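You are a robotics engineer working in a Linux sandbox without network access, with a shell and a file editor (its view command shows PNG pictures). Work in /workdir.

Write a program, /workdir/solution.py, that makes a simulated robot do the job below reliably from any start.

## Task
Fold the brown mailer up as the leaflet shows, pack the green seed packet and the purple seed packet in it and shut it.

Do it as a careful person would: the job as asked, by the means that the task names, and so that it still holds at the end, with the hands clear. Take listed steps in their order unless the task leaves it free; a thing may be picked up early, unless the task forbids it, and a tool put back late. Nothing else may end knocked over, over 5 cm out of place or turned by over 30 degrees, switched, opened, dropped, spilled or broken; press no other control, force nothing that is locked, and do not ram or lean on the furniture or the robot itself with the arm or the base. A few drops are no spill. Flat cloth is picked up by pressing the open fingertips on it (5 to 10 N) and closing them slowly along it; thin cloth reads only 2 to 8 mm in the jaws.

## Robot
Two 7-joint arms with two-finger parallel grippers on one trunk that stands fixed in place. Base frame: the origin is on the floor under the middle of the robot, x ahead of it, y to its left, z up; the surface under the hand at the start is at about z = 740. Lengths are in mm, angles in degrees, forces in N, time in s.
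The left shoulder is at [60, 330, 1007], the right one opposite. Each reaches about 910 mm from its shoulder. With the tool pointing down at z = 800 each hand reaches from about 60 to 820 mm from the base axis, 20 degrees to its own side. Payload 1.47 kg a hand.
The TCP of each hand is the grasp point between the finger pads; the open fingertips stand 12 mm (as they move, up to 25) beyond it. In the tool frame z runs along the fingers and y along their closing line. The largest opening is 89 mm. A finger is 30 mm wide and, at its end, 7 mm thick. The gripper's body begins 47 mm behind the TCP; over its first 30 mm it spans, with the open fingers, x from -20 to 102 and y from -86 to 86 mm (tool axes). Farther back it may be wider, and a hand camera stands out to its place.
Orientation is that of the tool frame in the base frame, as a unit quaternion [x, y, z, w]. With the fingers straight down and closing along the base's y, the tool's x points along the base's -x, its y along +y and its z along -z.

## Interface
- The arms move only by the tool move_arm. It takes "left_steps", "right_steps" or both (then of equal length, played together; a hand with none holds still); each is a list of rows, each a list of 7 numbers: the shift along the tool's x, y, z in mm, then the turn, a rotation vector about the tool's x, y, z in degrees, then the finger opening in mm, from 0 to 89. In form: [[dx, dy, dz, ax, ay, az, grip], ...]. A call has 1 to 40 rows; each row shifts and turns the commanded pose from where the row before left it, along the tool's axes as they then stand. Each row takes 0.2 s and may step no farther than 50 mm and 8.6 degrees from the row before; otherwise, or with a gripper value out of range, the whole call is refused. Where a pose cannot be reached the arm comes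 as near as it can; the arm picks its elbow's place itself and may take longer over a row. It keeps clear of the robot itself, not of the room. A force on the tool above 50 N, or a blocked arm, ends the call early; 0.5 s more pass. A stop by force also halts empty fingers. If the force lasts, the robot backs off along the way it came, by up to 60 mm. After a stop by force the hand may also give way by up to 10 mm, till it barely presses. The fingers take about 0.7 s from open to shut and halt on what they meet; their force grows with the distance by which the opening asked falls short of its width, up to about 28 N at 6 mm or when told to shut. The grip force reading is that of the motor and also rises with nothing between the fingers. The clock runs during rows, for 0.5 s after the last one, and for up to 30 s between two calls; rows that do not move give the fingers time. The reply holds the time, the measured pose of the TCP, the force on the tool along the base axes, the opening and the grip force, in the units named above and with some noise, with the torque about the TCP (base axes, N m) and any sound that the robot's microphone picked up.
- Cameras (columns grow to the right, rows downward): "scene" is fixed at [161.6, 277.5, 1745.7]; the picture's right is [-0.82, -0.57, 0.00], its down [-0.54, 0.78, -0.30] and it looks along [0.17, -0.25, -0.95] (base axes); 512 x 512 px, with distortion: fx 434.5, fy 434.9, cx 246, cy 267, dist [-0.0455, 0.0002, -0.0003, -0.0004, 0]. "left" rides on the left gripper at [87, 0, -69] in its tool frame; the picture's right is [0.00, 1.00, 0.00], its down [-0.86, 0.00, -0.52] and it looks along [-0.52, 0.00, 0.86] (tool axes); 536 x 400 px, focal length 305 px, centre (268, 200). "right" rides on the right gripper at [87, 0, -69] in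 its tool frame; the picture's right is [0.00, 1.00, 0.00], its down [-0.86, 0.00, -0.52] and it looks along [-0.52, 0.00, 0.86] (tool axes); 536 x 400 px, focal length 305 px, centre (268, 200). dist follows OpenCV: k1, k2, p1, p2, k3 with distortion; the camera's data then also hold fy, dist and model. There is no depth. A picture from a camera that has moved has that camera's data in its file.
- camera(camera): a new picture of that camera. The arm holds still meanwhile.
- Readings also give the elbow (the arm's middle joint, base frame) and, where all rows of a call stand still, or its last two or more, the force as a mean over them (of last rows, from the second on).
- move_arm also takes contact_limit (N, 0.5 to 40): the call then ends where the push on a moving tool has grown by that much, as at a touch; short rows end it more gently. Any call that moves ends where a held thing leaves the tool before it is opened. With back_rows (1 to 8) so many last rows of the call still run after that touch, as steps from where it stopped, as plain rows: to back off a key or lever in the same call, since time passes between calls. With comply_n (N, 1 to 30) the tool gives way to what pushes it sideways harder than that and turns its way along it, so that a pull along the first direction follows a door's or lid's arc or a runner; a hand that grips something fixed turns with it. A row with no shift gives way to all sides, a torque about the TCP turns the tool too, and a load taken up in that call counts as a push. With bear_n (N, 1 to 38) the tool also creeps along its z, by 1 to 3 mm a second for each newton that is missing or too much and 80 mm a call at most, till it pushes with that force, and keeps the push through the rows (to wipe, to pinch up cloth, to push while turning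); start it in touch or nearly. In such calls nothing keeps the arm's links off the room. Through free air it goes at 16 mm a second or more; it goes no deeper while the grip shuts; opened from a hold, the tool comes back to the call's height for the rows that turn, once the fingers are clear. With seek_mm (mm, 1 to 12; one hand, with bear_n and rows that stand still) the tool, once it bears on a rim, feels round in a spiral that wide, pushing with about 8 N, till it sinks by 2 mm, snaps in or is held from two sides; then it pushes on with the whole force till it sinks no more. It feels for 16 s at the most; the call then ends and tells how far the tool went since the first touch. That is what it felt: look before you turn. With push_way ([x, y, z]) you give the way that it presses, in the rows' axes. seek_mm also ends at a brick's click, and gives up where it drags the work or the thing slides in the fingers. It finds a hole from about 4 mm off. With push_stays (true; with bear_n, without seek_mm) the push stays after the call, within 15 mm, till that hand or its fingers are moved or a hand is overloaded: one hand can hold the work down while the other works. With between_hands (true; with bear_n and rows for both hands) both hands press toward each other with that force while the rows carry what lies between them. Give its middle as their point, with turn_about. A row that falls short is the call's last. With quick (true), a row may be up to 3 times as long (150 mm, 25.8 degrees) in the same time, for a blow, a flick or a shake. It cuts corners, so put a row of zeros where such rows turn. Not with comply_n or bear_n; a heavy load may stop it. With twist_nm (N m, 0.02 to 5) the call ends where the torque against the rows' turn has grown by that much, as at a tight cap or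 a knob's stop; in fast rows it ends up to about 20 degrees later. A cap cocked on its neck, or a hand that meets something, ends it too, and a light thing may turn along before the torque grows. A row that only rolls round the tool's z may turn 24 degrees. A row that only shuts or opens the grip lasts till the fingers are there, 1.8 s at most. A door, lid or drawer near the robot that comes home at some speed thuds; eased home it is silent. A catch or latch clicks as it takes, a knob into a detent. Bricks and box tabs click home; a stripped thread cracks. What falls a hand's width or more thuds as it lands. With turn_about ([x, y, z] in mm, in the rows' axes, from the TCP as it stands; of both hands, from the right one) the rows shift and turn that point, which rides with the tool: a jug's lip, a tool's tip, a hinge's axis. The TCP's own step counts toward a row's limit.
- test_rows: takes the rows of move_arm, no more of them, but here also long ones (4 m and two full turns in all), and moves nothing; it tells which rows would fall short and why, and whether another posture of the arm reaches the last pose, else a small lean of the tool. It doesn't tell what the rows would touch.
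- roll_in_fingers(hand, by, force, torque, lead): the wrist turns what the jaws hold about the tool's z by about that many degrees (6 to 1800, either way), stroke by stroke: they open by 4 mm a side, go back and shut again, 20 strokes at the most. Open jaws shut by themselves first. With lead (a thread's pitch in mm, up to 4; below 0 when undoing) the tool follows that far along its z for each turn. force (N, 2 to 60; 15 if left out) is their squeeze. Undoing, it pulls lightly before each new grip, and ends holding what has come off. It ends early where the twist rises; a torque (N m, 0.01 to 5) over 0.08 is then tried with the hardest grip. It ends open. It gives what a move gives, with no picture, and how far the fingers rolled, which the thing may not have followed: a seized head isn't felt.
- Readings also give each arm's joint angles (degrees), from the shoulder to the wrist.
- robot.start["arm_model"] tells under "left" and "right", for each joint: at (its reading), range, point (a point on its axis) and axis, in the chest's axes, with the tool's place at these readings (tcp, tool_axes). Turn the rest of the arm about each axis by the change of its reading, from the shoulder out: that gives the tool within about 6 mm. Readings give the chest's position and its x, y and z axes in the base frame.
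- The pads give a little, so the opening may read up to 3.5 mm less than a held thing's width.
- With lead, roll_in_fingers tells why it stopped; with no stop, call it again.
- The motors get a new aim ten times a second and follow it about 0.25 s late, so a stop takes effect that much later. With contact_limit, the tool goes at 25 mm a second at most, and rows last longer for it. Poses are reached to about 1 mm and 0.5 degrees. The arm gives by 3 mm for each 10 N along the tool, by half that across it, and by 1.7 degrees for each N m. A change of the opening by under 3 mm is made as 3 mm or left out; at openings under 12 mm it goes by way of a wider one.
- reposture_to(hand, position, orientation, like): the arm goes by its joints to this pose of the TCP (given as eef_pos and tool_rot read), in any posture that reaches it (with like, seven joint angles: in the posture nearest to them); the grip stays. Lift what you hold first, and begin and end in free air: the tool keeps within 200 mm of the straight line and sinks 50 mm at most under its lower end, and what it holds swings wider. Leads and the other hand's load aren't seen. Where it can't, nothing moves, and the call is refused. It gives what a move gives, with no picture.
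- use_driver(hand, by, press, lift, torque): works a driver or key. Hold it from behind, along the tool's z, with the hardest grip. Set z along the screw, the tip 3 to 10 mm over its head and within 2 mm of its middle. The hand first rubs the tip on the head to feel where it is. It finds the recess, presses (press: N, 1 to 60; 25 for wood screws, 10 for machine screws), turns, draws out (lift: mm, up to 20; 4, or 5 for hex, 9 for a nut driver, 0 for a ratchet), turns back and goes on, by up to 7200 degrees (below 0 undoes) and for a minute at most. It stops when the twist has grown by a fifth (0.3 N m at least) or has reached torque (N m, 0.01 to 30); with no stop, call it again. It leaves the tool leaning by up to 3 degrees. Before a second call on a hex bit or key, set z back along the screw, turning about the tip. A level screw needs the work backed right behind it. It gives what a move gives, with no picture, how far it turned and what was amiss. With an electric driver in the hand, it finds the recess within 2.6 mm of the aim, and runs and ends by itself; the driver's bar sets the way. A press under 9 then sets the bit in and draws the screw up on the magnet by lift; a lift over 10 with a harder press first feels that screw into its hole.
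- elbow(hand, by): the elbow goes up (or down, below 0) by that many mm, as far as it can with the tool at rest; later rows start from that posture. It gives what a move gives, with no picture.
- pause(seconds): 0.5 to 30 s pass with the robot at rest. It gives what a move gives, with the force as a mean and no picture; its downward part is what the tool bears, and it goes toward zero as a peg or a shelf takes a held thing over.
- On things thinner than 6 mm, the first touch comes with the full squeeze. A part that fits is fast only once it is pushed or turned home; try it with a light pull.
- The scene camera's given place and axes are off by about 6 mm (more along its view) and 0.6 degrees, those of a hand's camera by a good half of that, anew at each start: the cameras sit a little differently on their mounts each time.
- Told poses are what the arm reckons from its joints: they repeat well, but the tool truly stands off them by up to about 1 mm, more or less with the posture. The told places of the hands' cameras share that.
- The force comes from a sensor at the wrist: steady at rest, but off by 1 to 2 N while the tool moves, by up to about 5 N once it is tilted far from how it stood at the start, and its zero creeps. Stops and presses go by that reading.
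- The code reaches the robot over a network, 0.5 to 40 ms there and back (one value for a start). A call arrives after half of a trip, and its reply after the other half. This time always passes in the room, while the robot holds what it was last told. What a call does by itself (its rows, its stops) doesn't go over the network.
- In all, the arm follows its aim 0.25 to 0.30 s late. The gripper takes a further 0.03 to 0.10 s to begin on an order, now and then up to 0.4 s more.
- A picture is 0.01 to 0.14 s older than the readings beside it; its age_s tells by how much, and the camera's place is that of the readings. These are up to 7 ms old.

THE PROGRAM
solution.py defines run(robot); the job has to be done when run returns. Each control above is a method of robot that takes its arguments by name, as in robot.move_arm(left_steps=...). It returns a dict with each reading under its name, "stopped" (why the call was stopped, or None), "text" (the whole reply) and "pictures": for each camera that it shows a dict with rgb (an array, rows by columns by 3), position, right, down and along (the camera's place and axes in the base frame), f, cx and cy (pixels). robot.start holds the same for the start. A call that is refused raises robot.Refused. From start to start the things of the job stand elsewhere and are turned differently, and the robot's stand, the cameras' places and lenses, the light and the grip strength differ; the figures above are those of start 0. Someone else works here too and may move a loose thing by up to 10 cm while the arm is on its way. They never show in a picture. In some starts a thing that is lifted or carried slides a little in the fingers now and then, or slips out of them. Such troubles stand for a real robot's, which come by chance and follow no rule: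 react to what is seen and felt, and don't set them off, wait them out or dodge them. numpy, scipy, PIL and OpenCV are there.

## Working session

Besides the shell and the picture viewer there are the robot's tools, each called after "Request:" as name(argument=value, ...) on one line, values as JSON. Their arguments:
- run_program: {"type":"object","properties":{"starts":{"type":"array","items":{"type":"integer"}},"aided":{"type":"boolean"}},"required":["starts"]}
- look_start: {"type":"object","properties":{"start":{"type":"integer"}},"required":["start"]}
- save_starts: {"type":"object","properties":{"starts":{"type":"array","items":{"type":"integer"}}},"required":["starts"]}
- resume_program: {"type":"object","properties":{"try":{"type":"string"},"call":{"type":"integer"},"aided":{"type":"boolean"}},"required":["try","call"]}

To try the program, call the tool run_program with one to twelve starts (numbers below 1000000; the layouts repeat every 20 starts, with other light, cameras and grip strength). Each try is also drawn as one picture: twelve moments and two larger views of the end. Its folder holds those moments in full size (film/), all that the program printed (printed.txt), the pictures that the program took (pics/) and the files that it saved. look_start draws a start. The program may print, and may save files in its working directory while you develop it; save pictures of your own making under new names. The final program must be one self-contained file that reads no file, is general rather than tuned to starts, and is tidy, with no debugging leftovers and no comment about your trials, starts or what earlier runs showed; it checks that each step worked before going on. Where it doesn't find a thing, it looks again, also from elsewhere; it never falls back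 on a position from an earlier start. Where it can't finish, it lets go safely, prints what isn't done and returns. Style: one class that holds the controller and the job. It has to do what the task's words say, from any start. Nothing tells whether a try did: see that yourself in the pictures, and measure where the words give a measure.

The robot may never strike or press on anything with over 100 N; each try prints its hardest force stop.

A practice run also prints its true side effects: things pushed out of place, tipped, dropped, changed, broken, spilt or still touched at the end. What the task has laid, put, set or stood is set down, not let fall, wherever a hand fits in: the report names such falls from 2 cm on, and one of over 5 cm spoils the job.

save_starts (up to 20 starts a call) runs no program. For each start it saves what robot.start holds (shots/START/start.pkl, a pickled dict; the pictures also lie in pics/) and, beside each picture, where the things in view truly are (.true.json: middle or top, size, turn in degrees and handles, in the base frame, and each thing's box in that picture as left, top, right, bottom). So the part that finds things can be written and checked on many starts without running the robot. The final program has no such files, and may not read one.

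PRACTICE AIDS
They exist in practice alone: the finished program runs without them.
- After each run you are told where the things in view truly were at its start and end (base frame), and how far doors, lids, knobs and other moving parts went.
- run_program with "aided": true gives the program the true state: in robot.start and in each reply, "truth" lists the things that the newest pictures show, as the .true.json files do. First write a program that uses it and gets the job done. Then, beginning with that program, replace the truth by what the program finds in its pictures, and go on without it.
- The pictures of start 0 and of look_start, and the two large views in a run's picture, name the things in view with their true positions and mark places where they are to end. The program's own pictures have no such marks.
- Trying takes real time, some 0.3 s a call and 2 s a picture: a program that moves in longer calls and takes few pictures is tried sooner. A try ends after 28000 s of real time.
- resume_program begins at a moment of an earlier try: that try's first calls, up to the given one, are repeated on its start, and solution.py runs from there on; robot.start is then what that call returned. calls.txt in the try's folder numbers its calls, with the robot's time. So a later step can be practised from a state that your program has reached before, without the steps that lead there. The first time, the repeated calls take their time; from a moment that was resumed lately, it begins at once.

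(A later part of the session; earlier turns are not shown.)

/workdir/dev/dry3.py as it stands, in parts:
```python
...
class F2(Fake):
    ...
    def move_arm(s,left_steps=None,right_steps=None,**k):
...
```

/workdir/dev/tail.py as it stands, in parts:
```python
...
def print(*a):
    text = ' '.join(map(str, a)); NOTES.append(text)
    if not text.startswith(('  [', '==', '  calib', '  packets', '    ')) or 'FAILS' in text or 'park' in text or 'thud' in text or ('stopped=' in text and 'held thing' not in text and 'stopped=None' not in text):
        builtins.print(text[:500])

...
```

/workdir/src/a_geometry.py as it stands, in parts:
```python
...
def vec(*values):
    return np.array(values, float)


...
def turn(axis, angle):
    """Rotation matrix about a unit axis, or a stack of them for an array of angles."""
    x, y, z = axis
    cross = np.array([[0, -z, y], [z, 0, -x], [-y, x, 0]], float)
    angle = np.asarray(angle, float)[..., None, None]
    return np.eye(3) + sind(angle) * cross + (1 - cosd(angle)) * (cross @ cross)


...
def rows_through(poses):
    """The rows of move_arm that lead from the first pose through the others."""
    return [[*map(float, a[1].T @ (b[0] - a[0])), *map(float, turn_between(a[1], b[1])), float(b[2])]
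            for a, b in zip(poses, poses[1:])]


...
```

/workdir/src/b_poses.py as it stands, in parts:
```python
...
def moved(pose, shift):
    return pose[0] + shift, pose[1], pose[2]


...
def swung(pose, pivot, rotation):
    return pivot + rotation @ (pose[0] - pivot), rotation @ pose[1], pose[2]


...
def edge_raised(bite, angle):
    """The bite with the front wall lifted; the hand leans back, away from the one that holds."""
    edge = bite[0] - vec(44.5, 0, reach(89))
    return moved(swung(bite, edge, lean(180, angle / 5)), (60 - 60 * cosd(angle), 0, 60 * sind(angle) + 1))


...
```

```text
truly, at the start (base frame, mm): brown mailer middle [436.0, 16.0, 741.0], turned -103.0 degrees; seed packet middle [452.0, -254.0, 749.0], turned 145.0 degrees; brown mailer inside top [440.0, 15.0, 743.0], turned -103.0 degrees; seed packet middle [622.0, -222.0, 749.0], turned 75.0 degrees; brown mailer left outer wall middle [461.0, 122.0, 741.0], turned to -0.0 degrees (shut 90.0, open 0.0); brown mailer left wall top middle [468.0, 155.0, 741.0], turned to -0.0 degrees (shut 90.0, open 0.0); brown mailer left front ear middle [382.0, 128.0, 741.0], turned to -0.0 degrees (shut 90.0, open 0.0); brown mailer left back ear middle [534.0, 92.0, 741.0], turned to 0.0 degrees (shut 90.0, open 0.0); brown mailer left inner wall middle [476.0, 188.0, 741.0], turned to -0.0 degrees (shut 90.0, open 0.0); brown mailer front wall middle [359.0, 34.0, 741.0], turned to 0.0 degrees (shut 90.0, open 0.0); brown mailer back wall middle [513.0, -2.0, 741.0], turned to -0.0 degrees (shut 90.0, open 0.0); divider middle [495.0, 311.0, 789.0], turned 0.0 degrees; brown mailer left lid wing middle [609.0, 67.0, 741.0], turned to 0.0 degrees (shut 90.0, open 0.0); brown mailer lid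 middle [589.0, -20.0, 741.0], turned to -0.0 degrees (shut 90.0, open 0.0); brown mailer right outer wall middle [411.0, -90.0, 741.0], turned to -0.0 degrees (shut 90.0, open 0.0); brown mailer right front ear middle [338.0, -60.0, 741.0], turned to -0.0 degrees (shut 90.0, open 0.0)
truly, at the end (base frame, mm): brown mailer middle [554.0, 41.0, 741.0], turned -78.0 degrees; corner post middle [415.0, 526.0, 801.0], turned -180.0 degrees; bearing keeper middle [357.0, -556.0, 758.0], turned 0.0 degrees; short slat middle [495.0, 413.0, 770.0], turned 0.0 degrees; short slat middle [495.0, 447.0, 770.0], turned 0.0 degrees; divider middle [495.0, 311.0, 789.0], turned 0.0 degrees; short slat middle [495.0, 379.0, 770.0], turned 0.0 degrees; bearing keeper middle [409.0, -556.0, 758.0], turned 0.0 degrees; short slat middle [495.0, 345.0, 770.0], turned 0.0 degrees; short brush middle [520.0, -441.0, 769.0], turned -90.0 degrees; drive brush middle [536.0, -373.0, 769.0], turned -90.0 degrees; short slat holder middle [495.0, 379.0, 750.0], turned -90.0 degrees; roller rest middle [520.0, -406.0, 747.0], turned -90.0 degrees; post holder middle [387.0, 607.0, 749.0], turned -90.0 degrees; splash guard middle [416.0, -690.0, 790.0], turned -90.0 degrees; fittings board middle [385.0, -668.0, 752.0], turned -90.0 degrees
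truly, parts that move: brown mailer left outer wall turns from 90 (shut) to 0 (open) degrees: -0 at the start, -0 to 90.5 on the way, 89.6 at the end; brown mailer left wall top turns from 90 (shut) to 0 (open) degrees: -0 at the start, -0 to 99.5 on the way, 92.5 at the end; brown mailer left front ear turns from 90 (shut) to 0 (open) degrees: -0 at the start, -50.9 to 163.4 on the way, 89.4 at the end; brown mailer left back ear turns from 90 (shut) to 0 (open) degrees: 0 at the start, -27.8 to 157.2 on the way, 89.4 at the end; brown mailer left inner wall turns from 90 (shut) to 0 (open) degrees: -0 at the start, -0.1 to 109.2 on the way, 86.9 at the end; brown mailer front wall turns from 90 (shut) to 0 (open) degrees: 0 at the start, 0 to 152.6 on the way, 89.3 at the end; brown mailer back wall turns from 90 (shut) to 0 (open) degrees: -0 at the start, -0 to 148.2 on the way, 91 at the end; brown mailer left lid wing turns from 90 (shut) to 0 (open) degrees: 0 at the start, 0 to 167.3 on the way, 96.2 at the end
fold the front wall up: the right hand finds no free way
The mailer is packed and shut.

start 593: the program ran to its end; ended at 1148 s after 706 calls; force stops 0; side effects: none; picture: runs/091_start593/film.png
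truly, at the start (base frame, mm): brown mailer middle [366.0, 72.0, 741.0], turned -80.0 degrees; seed packet middle [300.0, -214.0, 749.0], turned -75.0 degrees; brown mailer inside top [370.0, 73.0, 743.0], turned -80.0 degrees; seed packet middle [564.0, -177.0, 749.0], turned -65.0 degrees; drive brush middle [436.0, -373.0, 769.0], turned -90.0 degrees; short brush middle [420.0, -441.0, 769.0], turned -90.0 degrees; roller rest middle [420.0, -406.0, 747.0], turned -90.0 degrees; brown mailer left back ear middle [425.0, 181.0, 741.0], turned to 0.0 degrees (shut 90.0, open 0.0); divider middle [395.0, 311.0, 789.0], turned 0.0 degrees; brown mailer back wall middle [445.0, 86.0, 741.0], turned to -0.0 degrees (shut 90.0, open 0.0); brown mailer left lid wing middle [505.0, 188.0, 741.0], turned to 0.0 degrees (shut 90.0, open 0.0); brown mailer left outer wall middle [346.0, 179.0, 741.0], turned to -0.0 degrees (shut 90.0, open 0.0); brown mailer lid middle [521.0, 100.0, 741.0], turned to -0.0 degrees (shut 90.0, open 0.0); brown mailer left wall top middle [340.0, 212.0, 741.0], turned to -0.0 degrees (shut 90.0, open 0.0); brown mailer left inner wall middle [334.0, 245.0, 741.0], turned to -0.0 degrees (shut 90.0, open 0.0); short slat middle [395.0, 345.0, 770.0], turned 0.0 degrees
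truly, at the end (base frame, mm): brown mailer middle [507.0, 25.0, 741.0], turned -90.0 degrees; corner post middle [315.0, 526.0, 801.0], turned -180.0 degrees; short slat middle [395.0, 413.0, 770.0], turned 0.0 degrees; divider middle [395.0, 311.0, 789.0], turned 0.0 degrees; short slat middle [395.0, 447.0, 770.0], turned 0.0 degrees; short slat middle [395.0, 379.0, 770.0], turned 0.0 degrees; short brush middle [420.0, -441.0, 769.0], turned -90.0 degrees; short slat middle [395.0, 345.0, 770.0], turned 0.0 degrees; drive brush middle [436.0, -373.0, 769.0], turned -90.0 degrees; short slat holder middle [395.0, 379.0, 750.0], turned -90.0 degrees; roller rest middle [420.0, -406.0, 747.0], turned -90.0 degrees; bearing keeper middle [309.0, -556.0, 758.0], turned 0.0 degrees; bearing keeper middle [257.0, -556.0, 758.0], turned 0.0 degrees; brusher frame middle [457.0, -593.0, 791.0], turned -90.0 degrees; post holder middle [287.0, 607.0, 749.0], turned -90.0 degrees; splash guard middle [316.0, -690.0, 790.0], turned -90.0 degrees
truly, parts that move: brown mailer left back ear turns from 90 (shut) to 0 (open) degrees: 0 at the start, -20.1 to 154.8 on the way, 89.4 at the end; brown mailer back wall turns from 90 (shut) to 0 (open) degrees: -0 at the start, -0 to 145.1 on the way, 91 at the end; brown mailer left lid wing turns from 90 (shut) to 0 (open) degrees: 0 at the start, 0 to 165 on the way, 96 at the end; brown mailer left outer wall turns from 90 (shut) to 0 (open) degrees: -0 at the start, -0 to 90.5 on the way, 89.5 at the end; brown mailer lid turns from 90 (shut) to 0 (open) degrees: -0 at the start, -88 to 91.3 on the way, 91.3 at the end; brown mailer left wall top turns from 90 (shut) to 0 (open) degrees: -0 at the start, -0 to 99.6 on the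 way, 91.8 at the end; brown mailer left inner wall turns from 90 (shut) to 0 (open) degrees: -0 at the start, -0.1 to 116.2 on the way, 87.5 at the end; brown mailer right inner wall turns from 90 (shut) to 0 (open) degrees: -0 at the start, -0 to 113.4 on the way, 86.7 at the end
The mailer is packed and shut.

start 614: the program ran to its end; ended at 1175 s after 713 calls; force stops 0; side effects: none; picture: runs/091_start614/film.png
truly, at the start (base frame, mm): brown mailer middle [407.0, 93.0, 741.0], turned -118.0 degrees; seed packet middle [383.0, -242.0, 749.0], turned 110.0 degrees; brown mailer inside top [410.0, 91.0, 743.0], turned -118.0 degrees; seed packet middle [493.0, -173.0, 749.0], turned -152.0 degrees; brown mailer left outer wall middle [457.0, 189.0, 741.0], turned to -0.0 degrees (shut 90.0, open 0.0); brown mailer left front ear middle [382.0, 214.0, 741.0], turned to -0.0 degrees (shut 90.0, open 0.0); brown mailer left wall top middle [473.0, 219.0, 741.0], turned to -0.0 degrees (shut 90.0, open 0.0); brown mailer left back ear middle [521.0, 142.0, 741.0], turned to 0.0 degrees (shut 90.0, open 0.0); brown mailer left inner wall middle [488.0, 248.0, 741.0], turned to -0.0 degrees (shut 90.0, open 0.0); brown mailer front wall middle [337.0, 129.0, 741.0], turned to 0.0 degrees (shut 90.0, open 0.0); drive brush middle [436.0, -323.0, 769.0], turned -90.0 degrees; divider middle [395.0, 361.0, 789.0], turned 0.0 degrees; brown mailer back wall middle [477.0, 56.0, 741.0], turned to -0.0 degrees (shut 90.0, open 0.0); short brush middle [420.0, -391.0, 769.0], turned -90.0 degrees; brown mailer left lid wing middle [587.0, 99.0, 741.0], turned to 0.0 degrees (shut 90.0, open 0.0); roller rest middle [420.0, -356.0,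 747.0], turned -90.0 degrees
truly, at the end (base frame, mm): brown mailer middle [539.0, 87.0, 741.0], turned -79.0 degrees; divider middle [395.0, 361.0, 789.0], turned 0.0 degrees; short slat middle [395.0, 429.0, 770.0], turned 0.0 degrees; short slat middle [395.0, 395.0, 770.0], turned 0.0 degrees; corner post middle [315.0, 576.0, 801.0], turned -180.0 degrees; short slat middle [395.0, 463.0, 770.0], turned 0.0 degrees; short slat middle [395.0, 497.0, 770.0], turned 0.0 degrees; short brush middle [420.0, -391.0, 769.0], turned -90.0 degrees; bearing keeper middle [309.0, -506.0, 758.0], turned 0.0 degrees; bearing keeper middle [257.0, -506.0, 758.0], turned 0.0 degrees; drive brush middle [436.0, -323.0, 769.0], turned -90.0 degrees; short slat holder middle [395.0, 429.0, 750.0], turned -90.0 degrees; roller rest middle [420.0, -356.0, 747.0], turned -90.0 degrees; brusher frame middle [457.0, -543.0, 791.0], turned -90.0 degrees; splash guard middle [316.0, -640.0, 790.0], turned -90.0 degrees; fittings board middle [285.0, -618.0, 752.0], turned -90.0 degrees
truly, parts that move: brown mailer left outer wall turns from 90 (shut) to 0 (open) degrees: -0 at the start, -0.1 to 90.5 on the way, 89.6 at the end; brown mailer left front ear turns from 90 (shut) to 0 (open) degrees: -0 at the start, -49.4 to 162.8 on the way, 89.4 at the end; brown mailer left wall top turns from 90 (shut) to 0 (open) degrees: -0 at the start, -0.7 to 99.6 on the way, 92.5 at the end; brown mailer left back ear turns from 90 (shut) to 0 (open) degrees: 0 at the start, -19.2 to 158.5 on the way, 89.4 at the end; brown mailer left inner wall turns from 90 (shut) to 0 (open) degrees: -0 at the start, -0 to 110.1 on the way, 86.9 at the end; brown mailer front wall turns from 90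 (shut) to 0 (open) degrees: 0 at the start, 0 to 152.2 on the way, 89.3 at the end; brown mailer back wall turns from 90 (shut) to 0 (open) degrees: -0 at the start, -0 to 144.8 on the way, 91.1 at the end; brown mailer left lid wing turns from 90 (shut) to 0 (open) degrees: 0 at the start, 0 to 168.5 on the way, 98.8 at the end
The mailer is packed and shut.

start 635: the program ran to its end; ended at 1237 s after 770 calls; force stops 0; side effects: none; picture: runs/091_start635/film.png
truly, at the start (base frame, mm): brown mailer middle [470.0, 44.0, 741.0], turned -29.0 degrees; seed packet middle [634.0, -220.0, 749.0], turned 38.0 degrees; brown mailer inside top [472.0, 48.0, 743.0], turned -29.0 degrees; seed packet middle [344.0, -164.0, 749.0], turned 121.0 degrees; splash guard middle [366.0, -690.0, 790.0], turned -90.0 degrees; brown mailer left back ear middle [424.0, 159.0, 741.0], turned to 0.0 degrees (shut 90.0, open 0.0); brown mailer back wall middle [509.0, 114.0, 741.0], turned to -0.0 degrees (shut 90.0, open 0.0); brown mailer left outer wall middle [375.0, 97.0, 741.0], turned to -0.0 degrees (shut 90.0, open 0.0); bearing keeper middle [307.0, -556.0, 758.0], turned 0.0 degrees; bearing keeper middle [359.0, -556.0, 758.0], turned 0.0 degrees; brown mailer left wall top middle [345.0, 114.0, 741.0], turned to -0.0 degrees (shut 90.0, open 0.0); fittings board middle [335.0, -668.0, 752.0], turned -90.0 degrees; brown mailer left lid wing middle [469.0, 225.0, 741.0], turned to 0.0 degrees (shut 90.0, open 0.0); brown mailer lid middle [547.0, 182.0, 741.0], turned to -0.0 degrees (shut 90.0, open 0.0); brown mailer left front ear middle [348.0, 23.0, 741.0], turned to -0.0 degrees (shut 90.0, open 0.0); brown mailer front wall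 middle [431.0, -25.0, 741.0], turned to 0.0 degrees (shut 90.0, open 0.0)
truly, at the end (base frame, mm): brown mailer middle [552.0, -37.0, 741.0], turned -101.0 degrees; seed packet middle [555.0, -34.0, 752.0], turned -100.0 degrees; brown mailer inside top [556.0, -38.0, 743.0], turned -101.0 degrees; seed packet middle [553.0, -35.0, 770.0], turned -100.0 degrees; short slat middle [445.0, 413.0, 770.0], turned 0.0 degrees; short slat middle [445.0, 447.0, 770.0], turned 0.0 degrees; divider middle [445.0, 311.0, 789.0], turned 0.0 degrees; short slat middle [445.0, 379.0, 770.0], turned 0.0 degrees; short slat middle [445.0, 345.0, 770.0], turned 0.0 degrees; short brush middle [470.0, -441.0, 769.0], turned -90.0 degrees; drive brush middle [486.0, -373.0, 769.0], turned -90.0 degrees; bearing keeper middle [307.0, -556.0, 758.0], turned 0.0 degrees; bearing keeper middle [359.0, -556.0, 758.0], turned 0.0 degrees; short slat holder middle [445.0, 379.0, 750.0], turned -90.0 degrees; roller rest middle [470.0, -406.0, 747.0], turned -90.0 degrees; splash guard middle [366.0, -690.0, 790.0], turned -90.0 degrees
truly, parts that move: brown mailer left back ear turns from 90 (shut) to 0 (open) degrees: 0 at the start, -27.8 to 157.4 on the way, 89.9 at the end; brown mailer back wall turns from 90 (shut) to 0 (open) degrees: -0 at the start, -0 to 148.1 on the way, 91 at the end; brown mailer left outer wall turns from 90 (shut) to 0 (open) degrees: -0 at the start, -0 to 90.5 on the way, 89.6 at the end; brown mailer left wall top turns from 90 (shut) to 0 (open) degrees: -0 at the start, -0 to 99.7 on the way, 92.7 at the end; brown mailer left lid wing turns from 90 (shut) to 0 (open) degrees: 0 at the start, 0 to 161.3 on the way, 94.2 at the end; brown mailer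 lid turns from 90 (shut) to 0 (open) degrees: -0 at the start, -87.5 to 91.5 on the way, 91.5 at the end; brown mailer left front ear turns from 90 (shut) to 0 (open) degrees: -0 at the start, -50 to 162 on the way, 89.9 at the end; brown mailer front wall turns from 90 (shut) to 0 (open) degrees: 0 at the start, 0 to 152.3 on the way, 89.3 at the end
fold the front wall up: the right hand finds no free way
The mailer is packed and shut.

start 656: the program ran to its end; ended at 1225 s after 745 calls; force stops 0; side effects: none; picture: runs/091_start656/film.png
truly, at the start (base frame, mm): brown mailer middle [494.0, 169.0, 741.0], turned -93.0 degrees; seed packet middle [372.0, -124.0, 749.0], turned -171.0 degrees; brown mailer inside top [498.0, 169.0, 743.0], turned -93.0 degrees; seed packet middle [583.0, -93.0, 749.0], turned 162.0 degrees; drive brush middle [536.0, -223.0, 769.0], turned -90.0 degrees; short brush middle [520.0, -291.0, 769.0], turned -90.0 degrees; roller rest middle [520.0, -256.0, 747.0], turned -90.0 degrees; brown mailer front wall middle [415.0, 173.0, 741.0], turned to 0.0 degrees (shut 90.0, open 0.0); brown mailer left front ear middle [420.0, 269.0, 741.0], turned to -0.0 degrees (shut 90.0, open 0.0); brown mailer right inner wall middle [485.0, -7.0, 741.0], turned to -0.0 degrees (shut 90.0, open 0.0); brown mailer left outer wall middle [499.0, 278.0, 741.0], turned to -0.0 degrees (shut 90.0, open 0.0); brown mailer right wall top middle [486.0, 26.0, 741.0], turned to -0.0 degrees (shut 90.0, open 0.0); brown mailer left wall top middle [501.0, 312.0, 741.0], turned to -0.0 degrees (shut 90.0, open 0.0); brown mailer right front ear middle [411.0, 77.0, 741.0], turned to -0.0 degrees (shut 90.0, open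 0.0); brown mailer left inner wall middle [502.0, 345.0, 741.0], turned to -0.0 degrees (shut 90.0, open 0.0); brown mailer right outer wall middle [488.0, 60.0, 741.0], turned to -0.0 degrees (shut 90.0, open 0.0)
truly, at the end (base frame, mm): brown mailer middle [542.0, 102.0, 741.0], turned -79.0 degrees; bearing keeper middle [357.0, -406.0, 758.0], turned 0.0 degrees; splash guard middle [416.0, -540.0, 790.0], turned -90.0 degrees; bearing keeper middle [409.0, -406.0, 758.0], turned 0.0 degrees; divider middle [495.0, 461.0, 789.0], turned 0.0 degrees; fittings board middle [385.0, -518.0, 752.0], turned -90.0 degrees; short slat middle [495.0, 495.0, 770.0], turned 0.0 degrees; short slat middle [495.0, 529.0, 770.0], turned 0.0 degrees; short slat middle [495.0, 563.0, 770.0], turned 0.0 degrees; short brush middle [520.0, -291.0, 769.0], turned -90.0 degrees; brusher frame middle [557.0, -443.0, 791.0], turned -90.0 degrees; short slat holder middle [495.0, 529.0, 750.0], turned -90.0 degrees; drive brush middle [536.0, -223.0, 769.0], turned -90.0 degrees; roller rest middle [520.0, -256.0, 747.0], turned -90.0 degrees; brown mailer left wall top middle [528.0, 176.0, 802.0], turned to 91.7 degrees (shut 90.0, open 0.0); brown mailer left outer wall middle [527.0, 179.0, 772.0], turned to 89.5 degrees (shut 90.0, open 0.0)
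truly, parts that move: brown mailer front wall turns from 90 (shut) to 0 (open) degrees: 0 at the start, 0 to 149.9 on the way, 89.3 at the end; brown mailer left front ear turns from 90 (shut) to 0 (open) degrees: -0 at the start, -40.6 to 164.4 on the way, 89.4 at the end; brown mailer right inner wall turns from 90 (shut) to 0 (open) degrees: -0 at the start, -0 to 111.9 on the way, 86.5 at the end; brown mailer left outer wall turns from 90 (shut) to 0 (open) degrees: -0 at the start, -0 to 90.5 on the way, 89.5 at the end; brown mailer right wall top turns from 90 (shut) to 0 (open) degrees: -0 at the start, -0.7 to 99.4 on the way, 92.8 at the end; brown mailer left wall top turns from 90 (shut) to 0 (open) degrees: -0 at the start, -0 to 99.5 on the way, 91.7 at the end; brown mailer right front ear turns from 90 (shut) to 0 (open) degrees: -0 at the start, -40.6 to 162.8 on the way, 89.6 at the end; brown mailer left inner wall turns from 90 (shut) to 0 (open) degrees: -0 at the start, -0.1 to 111.2 on the way, 87.6 at the end
The mailer is packed and shut.

start 677: the program ran to its end; ended at 1293 s after 811 calls; force stops 0; side effects: none; picture: runs/091_start677/film.png
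truly, at the start (base frame, mm): brown mailer middle [439.0, 147.0, 742.0], turned -30.0 degrees; seed packet middle [397.0, -29.0, 749.0], turned -14.0 degrees; brown mailer inside top [441.0, 150.0, 743.0], turned -30.0 degrees; seed packet middle [516.0, -104.0, 749.0], turned 104.0 degrees; brown mailer back wall middle [478.0, 216.0, 742.0], turned to 0.0 degrees (shut 90.0, open 0.0); divider middle [495.0, 411.0, 789.0], turned 0.0 degrees; brown mailer lid middle [517.0, 284.0, 742.0], turned to 0.0 degrees (shut 90.0, open 0.0); brown mailer left back ear middle [394.0, 262.0, 742.0], turned to 0.0 degrees (shut 90.0, open 0.0); brown mailer left lid wing middle [439.0, 328.0, 742.0], turned to -0.0 degrees (shut 90.0, open 0.0); brown mailer tuck flap middle [554.0, 348.0, 742.0], turned to -0.0 degrees (shut 90.0, open 0.0); brown mailer right lid wing middle [594.0, 239.0, 742.0], turned to -0.0 degrees (shut 90.0, open 0.0); brown mailer right back ear middle [561.0, 167.0, 742.0], turned to 0.0 degrees (shut 90.0, open 0.0); brown mailer left outer wall middle [344.0, 201.0, 742.0], turned to 0.0 degrees (shut 90.0, open 0.0); short slat middle [495.0, 445.0, 770.0], turned 0.0 degrees; brown mailer left wall top middle [315.0, 218.0, 742.0], turned to -0.0 degrees (shut 90.0, open 0.0); brown mailer right outer wall middle [533.0, 93.0, 742.0], turned to 0.0 degrees (shut 90.0, open 0.0)
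truly, at the end (base frame, mm): brown mailer middle [542.0, 100.0, 741.0], turned -79.0 degrees; bearing keeper middle [357.0, -456.0, 758.0], turned 0.0 degrees; bearing keeper middle [409.0, -456.0, 758.0], turned 0.0 degrees; splash guard middle [416.0, -590.0, 790.0], turned -90.0 degrees; fittings board middle [385.0, -568.0, 752.0], turned -90.0 degrees; short brush middle [520.0, -341.0, 769.0], turned -90.0 degrees; brusher frame middle [557.0, -493.0, 791.0], turned -90.0 degrees; drive brush middle [536.0, -273.0, 769.0], turned -90.0 degrees; roller rest middle [520.0, -306.0, 747.0], turned -90.0 degrees; brown mailer left wall top middle [527.0, 174.0, 802.0], turned to 92.8 degrees (shut 90.0, open 0.0); brown mailer left outer wall middle [527.0, 177.0, 772.0], turned to 89.6 degrees (shut 90.0, open 0.0); brown mailer left inner wall middle [528.0, 170.0, 773.0], turned to 86.5 degrees (shut 90.0, open 0.0); brown mailer left lid wing middle [531.0, 164.0, 779.0], turned to 96.4 degrees (shut 90.0, open 0.0)
truly, parts that move: brown mailer back wall turns from 90 (shut) to 0 (open) degrees: 0 at the start, 0 to 147.8 on the way, 91.1 at the end; brown mailer lid turns from 90 (shut) to 0 (open) degrees: 0 at the start, -86.1 to 91.3 on the way, 91.2 at the end; brown mailer left back ear turns from 90 (shut) to 0 (open) degrees: 0 at the start, -27.8 to 157.4 on the way, 89.4 at the end; brown mailer left lid wing turns from 90 (shut) to 0 (open) degrees: -0 at the start, -0 to 166.1 on the way, 96.4 at the end; brown mailer tuck flap turns from 90 (shut) to 0 (open) degrees: -0 at the start, -0.1 to 116.4 on the way, 88.3 at the end; brown mailer right lid wing turns from 90 (shut) to 0 (open) degrees: -0 at the start, -0 to 160.7 on the way, 93.1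 at the end; brown mailer right back ear turns from 90 (shut) to 0 (open) degrees: 0 at the start, -27.8 to 157.1 on the way, 89.4 at the end; brown mailer left outer wall turns from 90 (shut) to 0 (open) degrees: 0 at the start, 0 to 90.5 on the way, 89.6 at the end
The mailer is packed and shut.

start 698: the program ran to its end; ended at 1200 s after 736 calls; force stops 0; side effects: none; picture: runs/091_start698/film.png
truly, at the start (base frame, mm): brown mailer middle [428.0, 153.0, 741.0], turned -114.0 degrees; seed packet middle [389.0, -178.0, 749.0], turned -167.0 degrees; brown mailer inside top [432.0, 151.0, 743.0], turned -114.0 degrees; seed packet middle [552.0, -143.0, 749.0], turned 121.0 degrees; divider middle [495.0, 411.0, 789.0], turned 0.0 degrees; brown mailer left inner wall middle [498.0, 314.0, 741.0], turned to -0.0 degrees (shut 90.0, open 0.0); brown mailer left wall top middle [485.0, 283.0, 741.0], turned to -0.0 degrees (shut 90.0, open 0.0); short slat middle [495.0, 445.0, 770.0], turned 0.0 degrees; brown mailer left outer wall middle [472.0, 252.0, 741.0], turned to -0.0 degrees (shut 90.0, open 0.0); brown mailer left back ear middle [538.0, 210.0, 741.0], turned to 0.0 degrees (shut 90.0, open 0.0); short slat middle [495.0, 479.0, 770.0], turned 0.0 degrees; brown mailer left lid wing middle [608.0, 171.0, 741.0], turned to 0.0 degrees (shut 90.0, open 0.0); brown mailer left front ear middle [395.0, 272.0, 741.0], turned to -0.0 degrees (shut 90.0, open 0.0); drive brush middle [536.0, -273.0, 769.0], turned -90.0 degrees; short slat holder middle [495.0, 479.0, 750.0], turned -90.0 degrees; short slat middle [495.0, 513.0, 770.0], turned 0.0 degrees
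truly, at the end (base frame, mm): brown mailer middle [554.0, 56.0, 741.0], turned -79.0 degrees; bearing keeper middle [357.0, -456.0, 758.0], turned 0.0 degrees; bearing keeper middle [409.0, -456.0, 758.0], turned 0.0 degrees; divider middle [495.0, 411.0, 789.0], turned 0.0 degrees; splash guard middle [416.0, -590.0, 790.0], turned -90.0 degrees; corner post middle [415.0, 626.0, 801.0], turned -180.0 degrees; short slat middle [495.0, 513.0, 770.0], turned 0.0 degrees; fittings board middle [385.0, -568.0, 752.0], turned -90.0 degrees; short brush middle [520.0, -341.0, 769.0], turned -90.0 degrees; short slat middle [495.0, 547.0, 770.0], turned 0.0 degrees; short slat holder middle [495.0, 479.0, 750.0], turned -90.0 degrees; brusher frame middle [557.0, -493.0, 791.0], turned -90.0 degrees; drive brush middle [536.0, -273.0, 769.0], turned -90.0 degrees; roller rest middle [520.0, -306.0, 747.0], turned -90.0 degrees; post holder middle [387.0, 707.0, 749.0], turned -90.0 degrees; brown mailer left wall top middle [540.0, 130.0, 802.0], turned to 91.9 degrees (shut 90.0, open 0.0)
truly, parts that move: brown mailer left inner wall turns from 90 (shut) to 0 (open) degrees: -0 at the start, -0.1 to 110.4 on the way, 87.4 at the end; brown mailer left wall top turns from 90 (shut) to 0 (open) degrees: -0 at the start, -0 to 99.5 on the way, 91.9 at the end; brown mailer left outer wall turns from 90 (shut) to 0 (open) degrees: -0 at the start, -0 to 90.6 on the way, 89.5 at the end; brown mailer left back ear turns from 90 (shut) to 0 (open) degrees: 0 at the start, -21.6 to 158.3 on the way, 89.4 at the end; brown mailer left lid wing turns from 90 (shut) to 0 (open) degrees: 0 at the start, 0 to 165.3 on the way, 96.2 at the end; brown mailer left front ear turns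 from 90 (shut) to 0 (open) degrees: -0 at the start, -46.1 to 165.8 on the way, 89.4 at the end; brown mailer right inner wall turns from 90 (shut) to 0 (open) degrees: -0 at the start, -0 to 109.2 on the way, 86.4 at the end; brown mailer right wall top turns from 90 (shut) to 0 (open) degrees: -0 at the start, -0.7 to 99.3 on the way, 92.9 at the end
The mailer is packed and shut.

start 719: the program ran to its end; ended at 1107 s after 697 calls; force stops 0; side effects: none; picture: runs/091_start719/film.png
truly, at the start (base frame, mm): brown mailer middle [499.0, 180.0, 741.0], turned -48.0 degrees; seed packet middle [348.0, -120.0, 749.0], turned -13.0 degrees; brown mailer inside top [501.0, 183.0, 743.0], turned -48.0 degrees; seed packet middle [525.0, -46.0, 749.0], turned -79.0 degrees; brown mailer left back ear middle [492.0, 304.0, 741.0], turned to 0.0 degrees (shut 90.0, open 0.0); divider middle [495.0, 511.0, 789.0], turned 0.0 degrees; brown mailer left lid wing middle [556.0, 351.0, 741.0], turned to 0.0 degrees (shut 90.0, open 0.0); brown mailer left wall top middle [403.0, 287.0, 741.0], turned to -0.0 degrees (shut 90.0, open 0.0); brown mailer left outer wall middle [426.0, 261.0, 741.0], turned to -0.0 degrees (shut 90.0, open 0.0); brown mailer left inner wall middle [381.0, 311.0, 741.0], turned to -0.0 degrees (shut 90.0, open 0.0); drive brush middle [536.0, -173.0, 769.0], turned -90.0 degrees; brown mailer back wall middle [558.0, 233.0, 741.0], turned to -0.0 degrees (shut 90.0, open 0.0); brown mailer lid middle [616.0, 285.0, 741.0], turned to -0.0 degrees (shut 90.0, open 0.0); short slat middle [495.0, 545.0, 770.0], turned 0.0 degrees; short brush middle [520.0, -241.0, 769.0], turned -90.0 degrees; brown mailer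 left front ear middle [376.0, 200.0, 741.0], turned to -0.0 degrees (shut 90.0, open 0.0)
truly, at the end (base frame, mm): brown mailer middle [552.0, 115.0, 741.0], turned -80.0 degrees; splash guard middle [416.0, -490.0, 790.0], turned -90.0 degrees; bearing keeper middle [357.0, -356.0, 758.0], turned 0.0 degrees; bearing keeper middle [409.0, -356.0, 758.0], turned 0.0 degrees; fittings board middle [385.0, -468.0, 752.0], turned -90.0 degrees; divider middle [495.0, 511.0, 789.0], turned 0.0 degrees; short slat middle [495.0, 545.0, 770.0], turned 0.0 degrees; short slat middle [495.0, 579.0, 770.0], turned 0.0 degrees; brusher frame middle [557.0, -393.0, 791.0], turned -90.0 degrees; short slat middle [495.0, 613.0, 770.0], turned 0.0 degrees; short brush middle [520.0, -241.0, 769.0], turned -90.0 degrees; short slat holder middle [495.0, 579.0, 750.0], turned -90.0 degrees; brown mailer left wall top middle [539.0, 189.0, 802.0], turned to 92.1 degrees (shut 90.0, open 0.0); short slat middle [495.0, 647.0, 770.0], turned 0.0 degrees; brown mailer left outer wall middle [538.0, 192.0, 772.0], turned to 89.6 degrees (shut 90.0, open 0.0); roller rest middle [520.0, -206.0, 747.0], turned -90.0 degrees
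truly, parts that move: brown mailer left back ear turns from 90 (shut) to 0 (open) degrees: 0 at the start, -27.8 to 159.6 on the way, 89.4 at the end; brown mailer left lid wing turns from 90 (shut) to 0 (open) degrees: 0 at the start, 0 to 167.3 on the way, 97.8 at the end; brown mailer left wall top turns from 90 (shut) to 0 (open) degrees: -0 at the start, -0 to 99.5 on the way, 92.1 at the end; brown mailer left outer wall turns from 90 (shut) to 0 (open) degrees: -0 at the start, -0 to 90.5 on the way, 89.6 at the end; brown mailer left inner wall turns from 90 (shut) to 0 (open) degrees: -0 at the start, -0.1 to 108.4 on the way, 87.2 at the end; brown mailer back wall turns from 90 (shut) to 0 (open) degrees: -0 at the start, -0 to 148.2 on the way, 91.1 at the end; brown mailer lid turns from 90 (shut) to 0 (open) degrees: -0 at the start, -84.7 to 91.5 on the way, 91.5 at the end; brown mailer left front ear turns from 90 (shut) to 0 (open) degrees: -0 at the start, -53.7 to 159.3 on the way, 89.4 at the end
The mailer is packed and shut.
```

```bash
cd /workdir && ls runs/091_start501/film; python - <<'E'
from PIL import Image
import glob
for f in sorted(glob.glob('runs/091_start501/film/*'))[-3:]: print(f, Image.open(f).size)
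print(Image.open('runs/091_start501/film.png').size)
E
for d in runs/091_*; do echo $d $(ls $d/pics/*.png | tail -1); done
```

```text
00_0s.png
01_36s.png
02_78s.png
03_113s.png
04_177s.png
05_264s.png
06_376s.png
07_524s.png
08_725s.png
09_859s.png
10_1008s.png
11_1134s.png
runs/091_start501/film/09_859s.png (640, 400)
runs/091_start501/film/10_1008s.png (640, 400)
runs/091_start501/film/11_1134s.png (640, 400)
(1280, 1000)
runs/091_start501 runs/091_start501/pics/739_left.png
runs/091_start528 runs/091_start528/pics/834_right.png
runs/091_start549 runs/091_start549/pics/893_left.png
runs/091_start570 runs/091_start570/pics/812_left.png
runs/091_start593 runs/091_start593/pics/762_left.png
runs/091_start614 runs/091_start614/pics/769_left.png
runs/091_start635 runs/091_start635/pics/827_right.png
runs/091_start656 runs/091_start656/pics/801_left.png
runs/091_start677 runs/091_start677/pics/869_left.png
runs/091_start698 runs/091_start698/pics/793_left.png
runs/091_start719 runs/091_start719/pics/752_left.png
```

View /workdir/runs/091_start528/film.png

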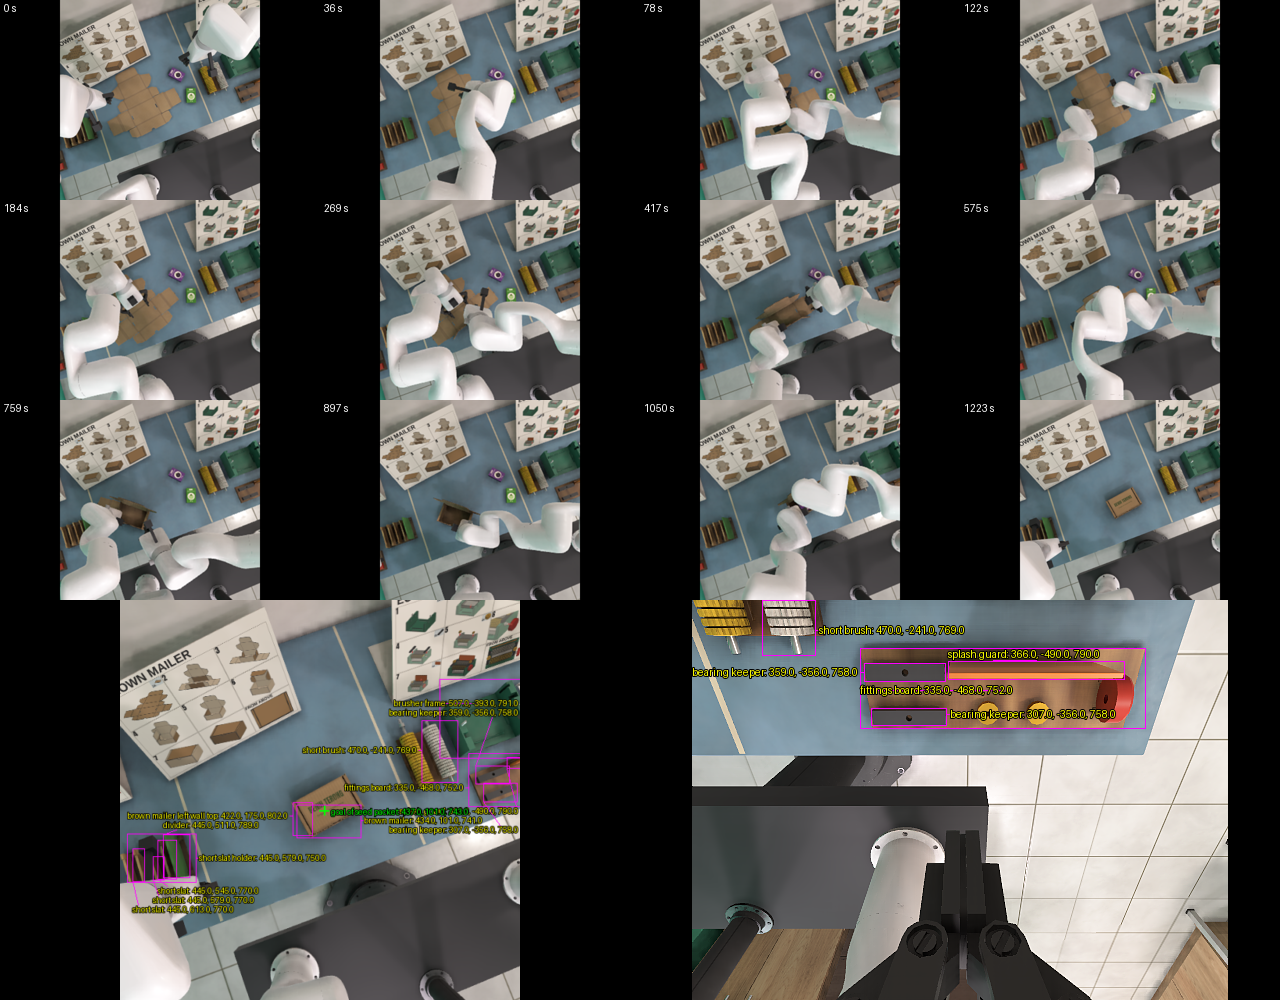

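```bash
cd /workdir && cat > dev/ends.py <<'E'
"""ends.py RUN : montage of the last hand picture and last film frame of each try"""
import sys, glob
from PIL import Image, ImageDraw
runs = sorted(glob.glob(f'/workdir/runs/{sys.argv[1]}_*'))
W, H = 268, 200
out = Image.new('RGB', (3 * (W + 200), ((len(runs) + 2) // 3) * H))
for i, d in enumerate(runs):
    last = sorted(glob.glob(d + '/pics/*.png'), key=lambda f: int(f.split('/')[-1].split('_')[0]))[-1]
    film = sorted(glob.glob(d + '/film/*.png'))[-1]
    x, y = i % 3 * (W + 200), i // 3 * H
    out.paste(Image.open(last).convert('RGB').resize((W, H)), (x, y))
    out.paste(Image.open(film).convert('RGB').crop((120, 0, 520, 400)).resize((200, 200)), (x + W, y))
    ImageDraw.Draw(out).text((x + 3, y + 3), d.split('_')[-1], fill=(255, 255, 0))
out.save('/tmp/ends.png')
E
python dev/ends.py 091
```

```text
(no output)
```

View /tmp/ends.png

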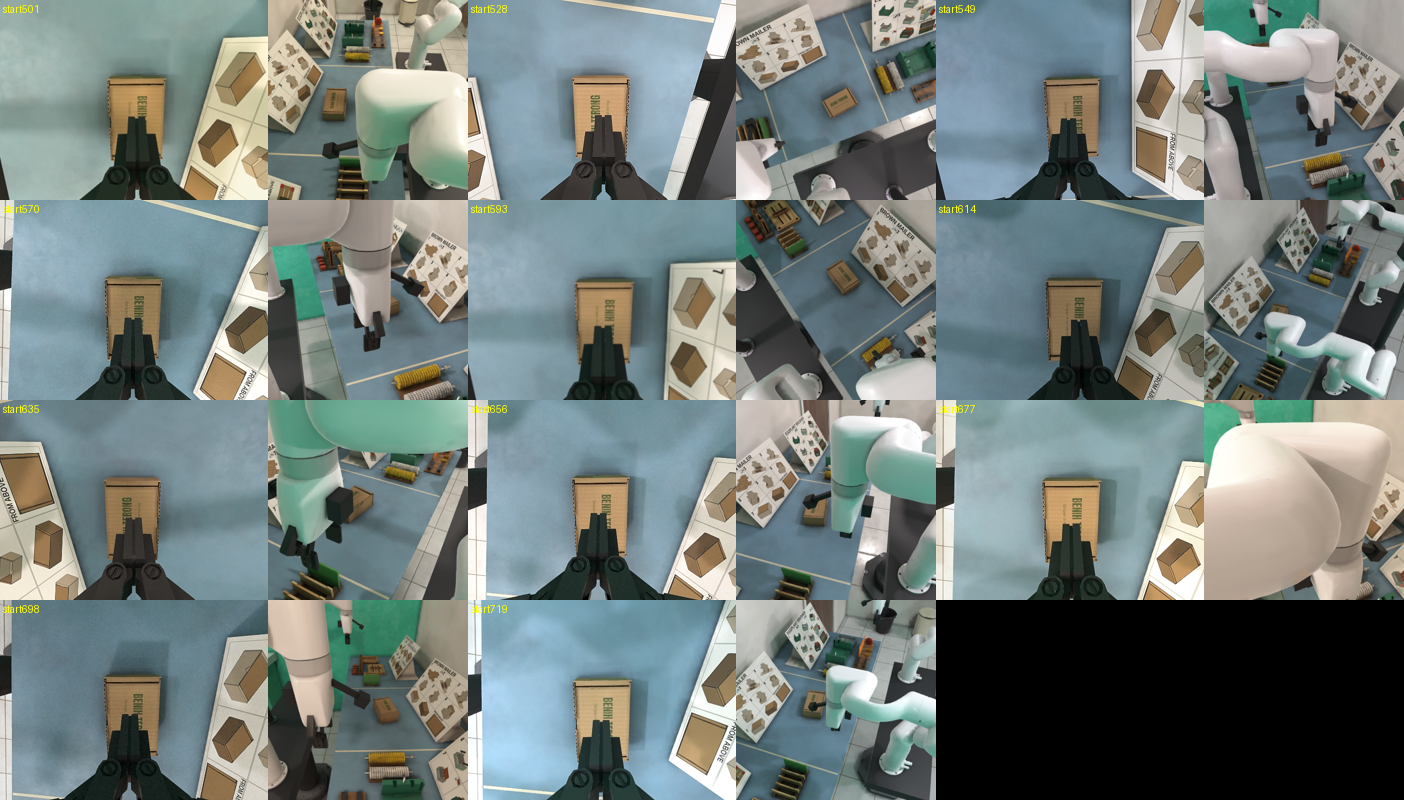

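```bash
cd /workdir && cat > /tmp/exp.py <<'E'

def run(robot):
    np.set_printoptions(precision=1, suppress=True)
    r = robot.start
    pose = (vec(*r['right_eef_pos']), Rotation.from_quat(r['right_tool_rot']).as_matrix(), 89)
    loc = swung(moved(pose, -vec(461, 125, 740)), np.zeros(3), turn(Z, -14))
    world = lambda p: moved(swung(p, np.zeros(3), turn(Z, 14)), (461, 125, 740))
    way = [pose] + [world(edge_raised(loc, a)) for a in ANGLES]
    r = robot.move_arm(right_steps=rows_through(way))
    print(r['time_s'], vec(*r['left_eef_pos']), vec(*r['left_wrist_force']), r['left_width'], vec(*r['right_eef_pos']), vec(*r['right_wrist_force']), r['stopped'])
E
(cat src/a_geometry.py src/b_poses.py; echo "ANGLES=(12,24,36,48)"; cat /tmp/exp.py) > solution.py; grep -n -B3 -A12 "reposture" runs/091_start528/calls.txt | head -80
```

```text
1:1 3.4 s reposture_to
2:2 6.6 s reposture_to
3-3 6.7 s test_rows
4-4 9.4 s move_arm
5:5 11.0 s reposture_to
6-6 12.0 s pause
7-7 12.0 s camera
8-8 13.9 s move_arm
9-9 14.9 s pause
10-10 14.9 s camera
11-11 15.0 s test_rows
12-12 17.8 s move_arm
13-13 18.8 s pause
14-14 18.8 s camera
15-15 20.7 s move_arm
16-16 21.7 s pause
17-17 21.7 s camera
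--
29-29 39.3 s move_arm
30-30 39.4 s test_rows
31-31 44.1 s move_arm
32:32 45.5 s reposture_to
33-33 46.5 s pause
34-34 46.5 s camera
35-35 46.6 s test_rows
36-36 51.3 s move_arm
37-37 52.3 s pause
38-38 52.3 s camera
39-39 53.5 s test_rows
40-40 56.4 s move_arm
41-41 57.4 s pause
42-42 57.4 s camera
43-43 58.4 s move_arm
44-44 60.1 s move_arm
--
74-74 94.1 s move_arm
75-75 94.2 s test_rows
76-76 99.1 s move_arm
77:77 100.7 s reposture_to
78-78 101.7 s pause
79-79 101.7 s camera
80-80 102.7 s test_rows
81-81 105.4 s move_arm
82-82 106.4 s pause
83-83 106.4 s camera
84-84 107.4 s move_arm
85-85 109.1 s move_arm
86-86 109.8 s move_arm
87-87 110.6 s move_arm
88-88 110.7 s test_rows
89-89 115.2 s move_arm
--
150-150 190.9 s move_arm
151-151 191.1 s test_rows
152-152 195.8 s move_arm
153:153 197.6 s reposture_to
154-154 198.6 s pause
155-155 198.6 s camera
156-156 198.8 s test_rows
157-157 203.5 s move_arm
158-158 205.0 s move_arm
159-159 206.0 s move_arm
160-160 206.9 s move_arm
161-161 207.6 s move_arm
162-162 208.4 s move_arm
163-163 209.1 s move_arm
164-164 209.8 s move_arm
165-165 210.6 s move_arm
--
220-220 306.8 s camera
221-221 307.0 s test_rows
222-222 311.7 s move_arm
223:223 313.1 s reposture_to
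224-224 314.0 s move_arm
225-225 315.8 s move_arm
226-226 316.5 s move_arm
227-227 317.2 s move_arm
228-228 318.0 s move_arm
229-229 318.7 s move_arm
230-230 319.4 s move_arm
```

Request:
resume_program(try="087_start322", call=92)

```text
start 322: the program ran to its end; ended at 127 s after 1 calls; force stops 0; side effects: seed box is still touched; seed box front is still touched; picture: runs/092_start322/film.png
truly, at the start (base frame, mm): brown mailer middle [457.0, 101.0, 741.0], turned -64.0 degrees; seed packet middle [386.0, -119.0, 749.0], turned -129.0 degrees; brown mailer inside top [460.0, 102.0, 743.0], turned -64.0 degrees; seed packet middle [605.0, -161.0, 749.0], turned 127.0 degrees; drive brush middle [536.0, -273.0, 769.0], turned -90.0 degrees; short brush middle [520.0, -341.0, 769.0], turned -90.0 degrees; roller rest middle [520.0, -306.0, 747.0], turned -90.0 degrees; brown mailer left back ear middle [485.0, 221.0, 741.0], turned to 0.0 degrees (shut 90.0, open 0.0); brown mailer left outer wall middle [409.0, 199.0, 741.0], turned to -0.0 degrees (shut 90.0, open 0.0); brown mailer left wall top middle [395.0, 229.0, 741.0], turned to -0.0 degrees (shut 90.0, open 0.0); brown mailer left inner wall middle [380.0, 259.0, 741.0], turned to -0.0 degrees (shut 90.0, open 0.0); divider middle [495.0, 411.0, 789.0], turned 0.0 degrees; brown mailer left lid wing middle [560.0, 249.0, 741.0], turned to 0.0 degrees (shut 90.0, open 0.0); brown mailer back wall middle [528.0, 135.0, 741.0], turned to -0.0 degrees (shut 90.0, open 0.0); brown mailer left front ear middle [345.0, 154.0, 741.0], turned to -0.0 degrees (shut 90.0, open 0.0); brown mailer lid middle [598.0, 169.0, 741.0], turned to -0.0 degrees (shut 90.0, open 0.0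)
truly, at the end (base frame, mm): brown mailer middle [464.0, 125.0, 741.0], turned -75.0 degrees; seed packet middle [386.0, -119.0, 749.0], turned -129.0 degrees; brown mailer inside top [468.0, 126.0, 743.0], turned -75.0 degrees; seed packet middle [605.0, -161.0, 749.0], turned 127.0 degrees; brown mailer back wall middle [541.0, 145.0, 742.0], turned to 0.4 degrees (shut 90.0, open 0.0); brown mailer front wall middle [397.0, 107.0, 764.0], turned to 47.1 degrees (shut 90.0, open 0.0); brown mailer right front ear middle [422.0, 15.0, 763.0], turned to 0.1 degrees (shut 90.0, open 0.0); brown mailer right back ear middle [564.0, 52.0, 742.0], turned to 0.1 degrees (shut 90.0, open 0.0); brown mailer left back ear middle [515.0, 238.0, 742.0], turned to 0.1 degrees (shut 90.0, open 0.0); brown mailer right outer wall middle [491.0, 20.0, 742.0], turned to 0.6 degrees (shut 90.0, open 0.0); brown mailer left outer wall middle [436.0, 231.0, 742.0], turned to 0.7 degrees (shut 90.0, open 0.0); brown mailer lid middle [616.0, 165.0, 742.0], turned to -0.0 degrees (shut 90.0, open 0.0); brown mailer left front ear middle [373.0, 201.0, 763.0], turned to 0.0 degrees (shut 90.0, open 0.0); brown mailer right wall top middle [500.0, -13.0, 742.0], turned to 0.1 degrees (shut 90.0, open 0.0); brown mailer right lid wing middle [638.0, 79.0, 742.0], turned to 0.0 degrees (shut 90.0, open 0.0); brown mailer left lid wing middle [593.0, 251.0, 742.0], turned to 0.0 degrees (shut 90.0, open 0.0)
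truly, parts that move: brown mailer left back ear turns from 90 (shut) to 0 (open) degrees: 0 at the start, 0 to 0.1 on the way, 0.1 at the end; brown mailer left outer wall turns from 90 (shut) to 0 (open) degrees: -0 at the start, -0 to 0.7 on the way, 0.7 at the end; brown mailer left wall top turns from 90 (shut) to 0 (open) degrees: -0 at the start, -0 to 0.4 on the way, 0.4 at the end; brown mailer left inner wall turns from 90 (shut) to 0 (open) degrees: -0 at the start, -0 to -0 on the way, -0 at the end; brown mailer left lid wing turns from 90 (shut) to 0 (open) degrees: 0 at the start, 0 to 0 on the way, 0 at the end; brown mailer back wall turns from 90 (shut) to 0 (open) degrees: -0 at the start, -0 to 0.4 on the way, 0.4 at the end; brown mailer left front ear turns from 90 (shut) to 0 (open) degrees: -0 at the start, -0 to -0 on the way, 0 at the end; brown mailer lid turns from 90 (shut) to 0 (open) degrees: -0 at the start, -0 to -0 on the way, -0 at the end
126.7 [501.7 133.3 761.8] [ 3.4  0.6 19.3] 89.3 [424.4  83.9 805.6] [-6.1 -2.8  2.6] None
```

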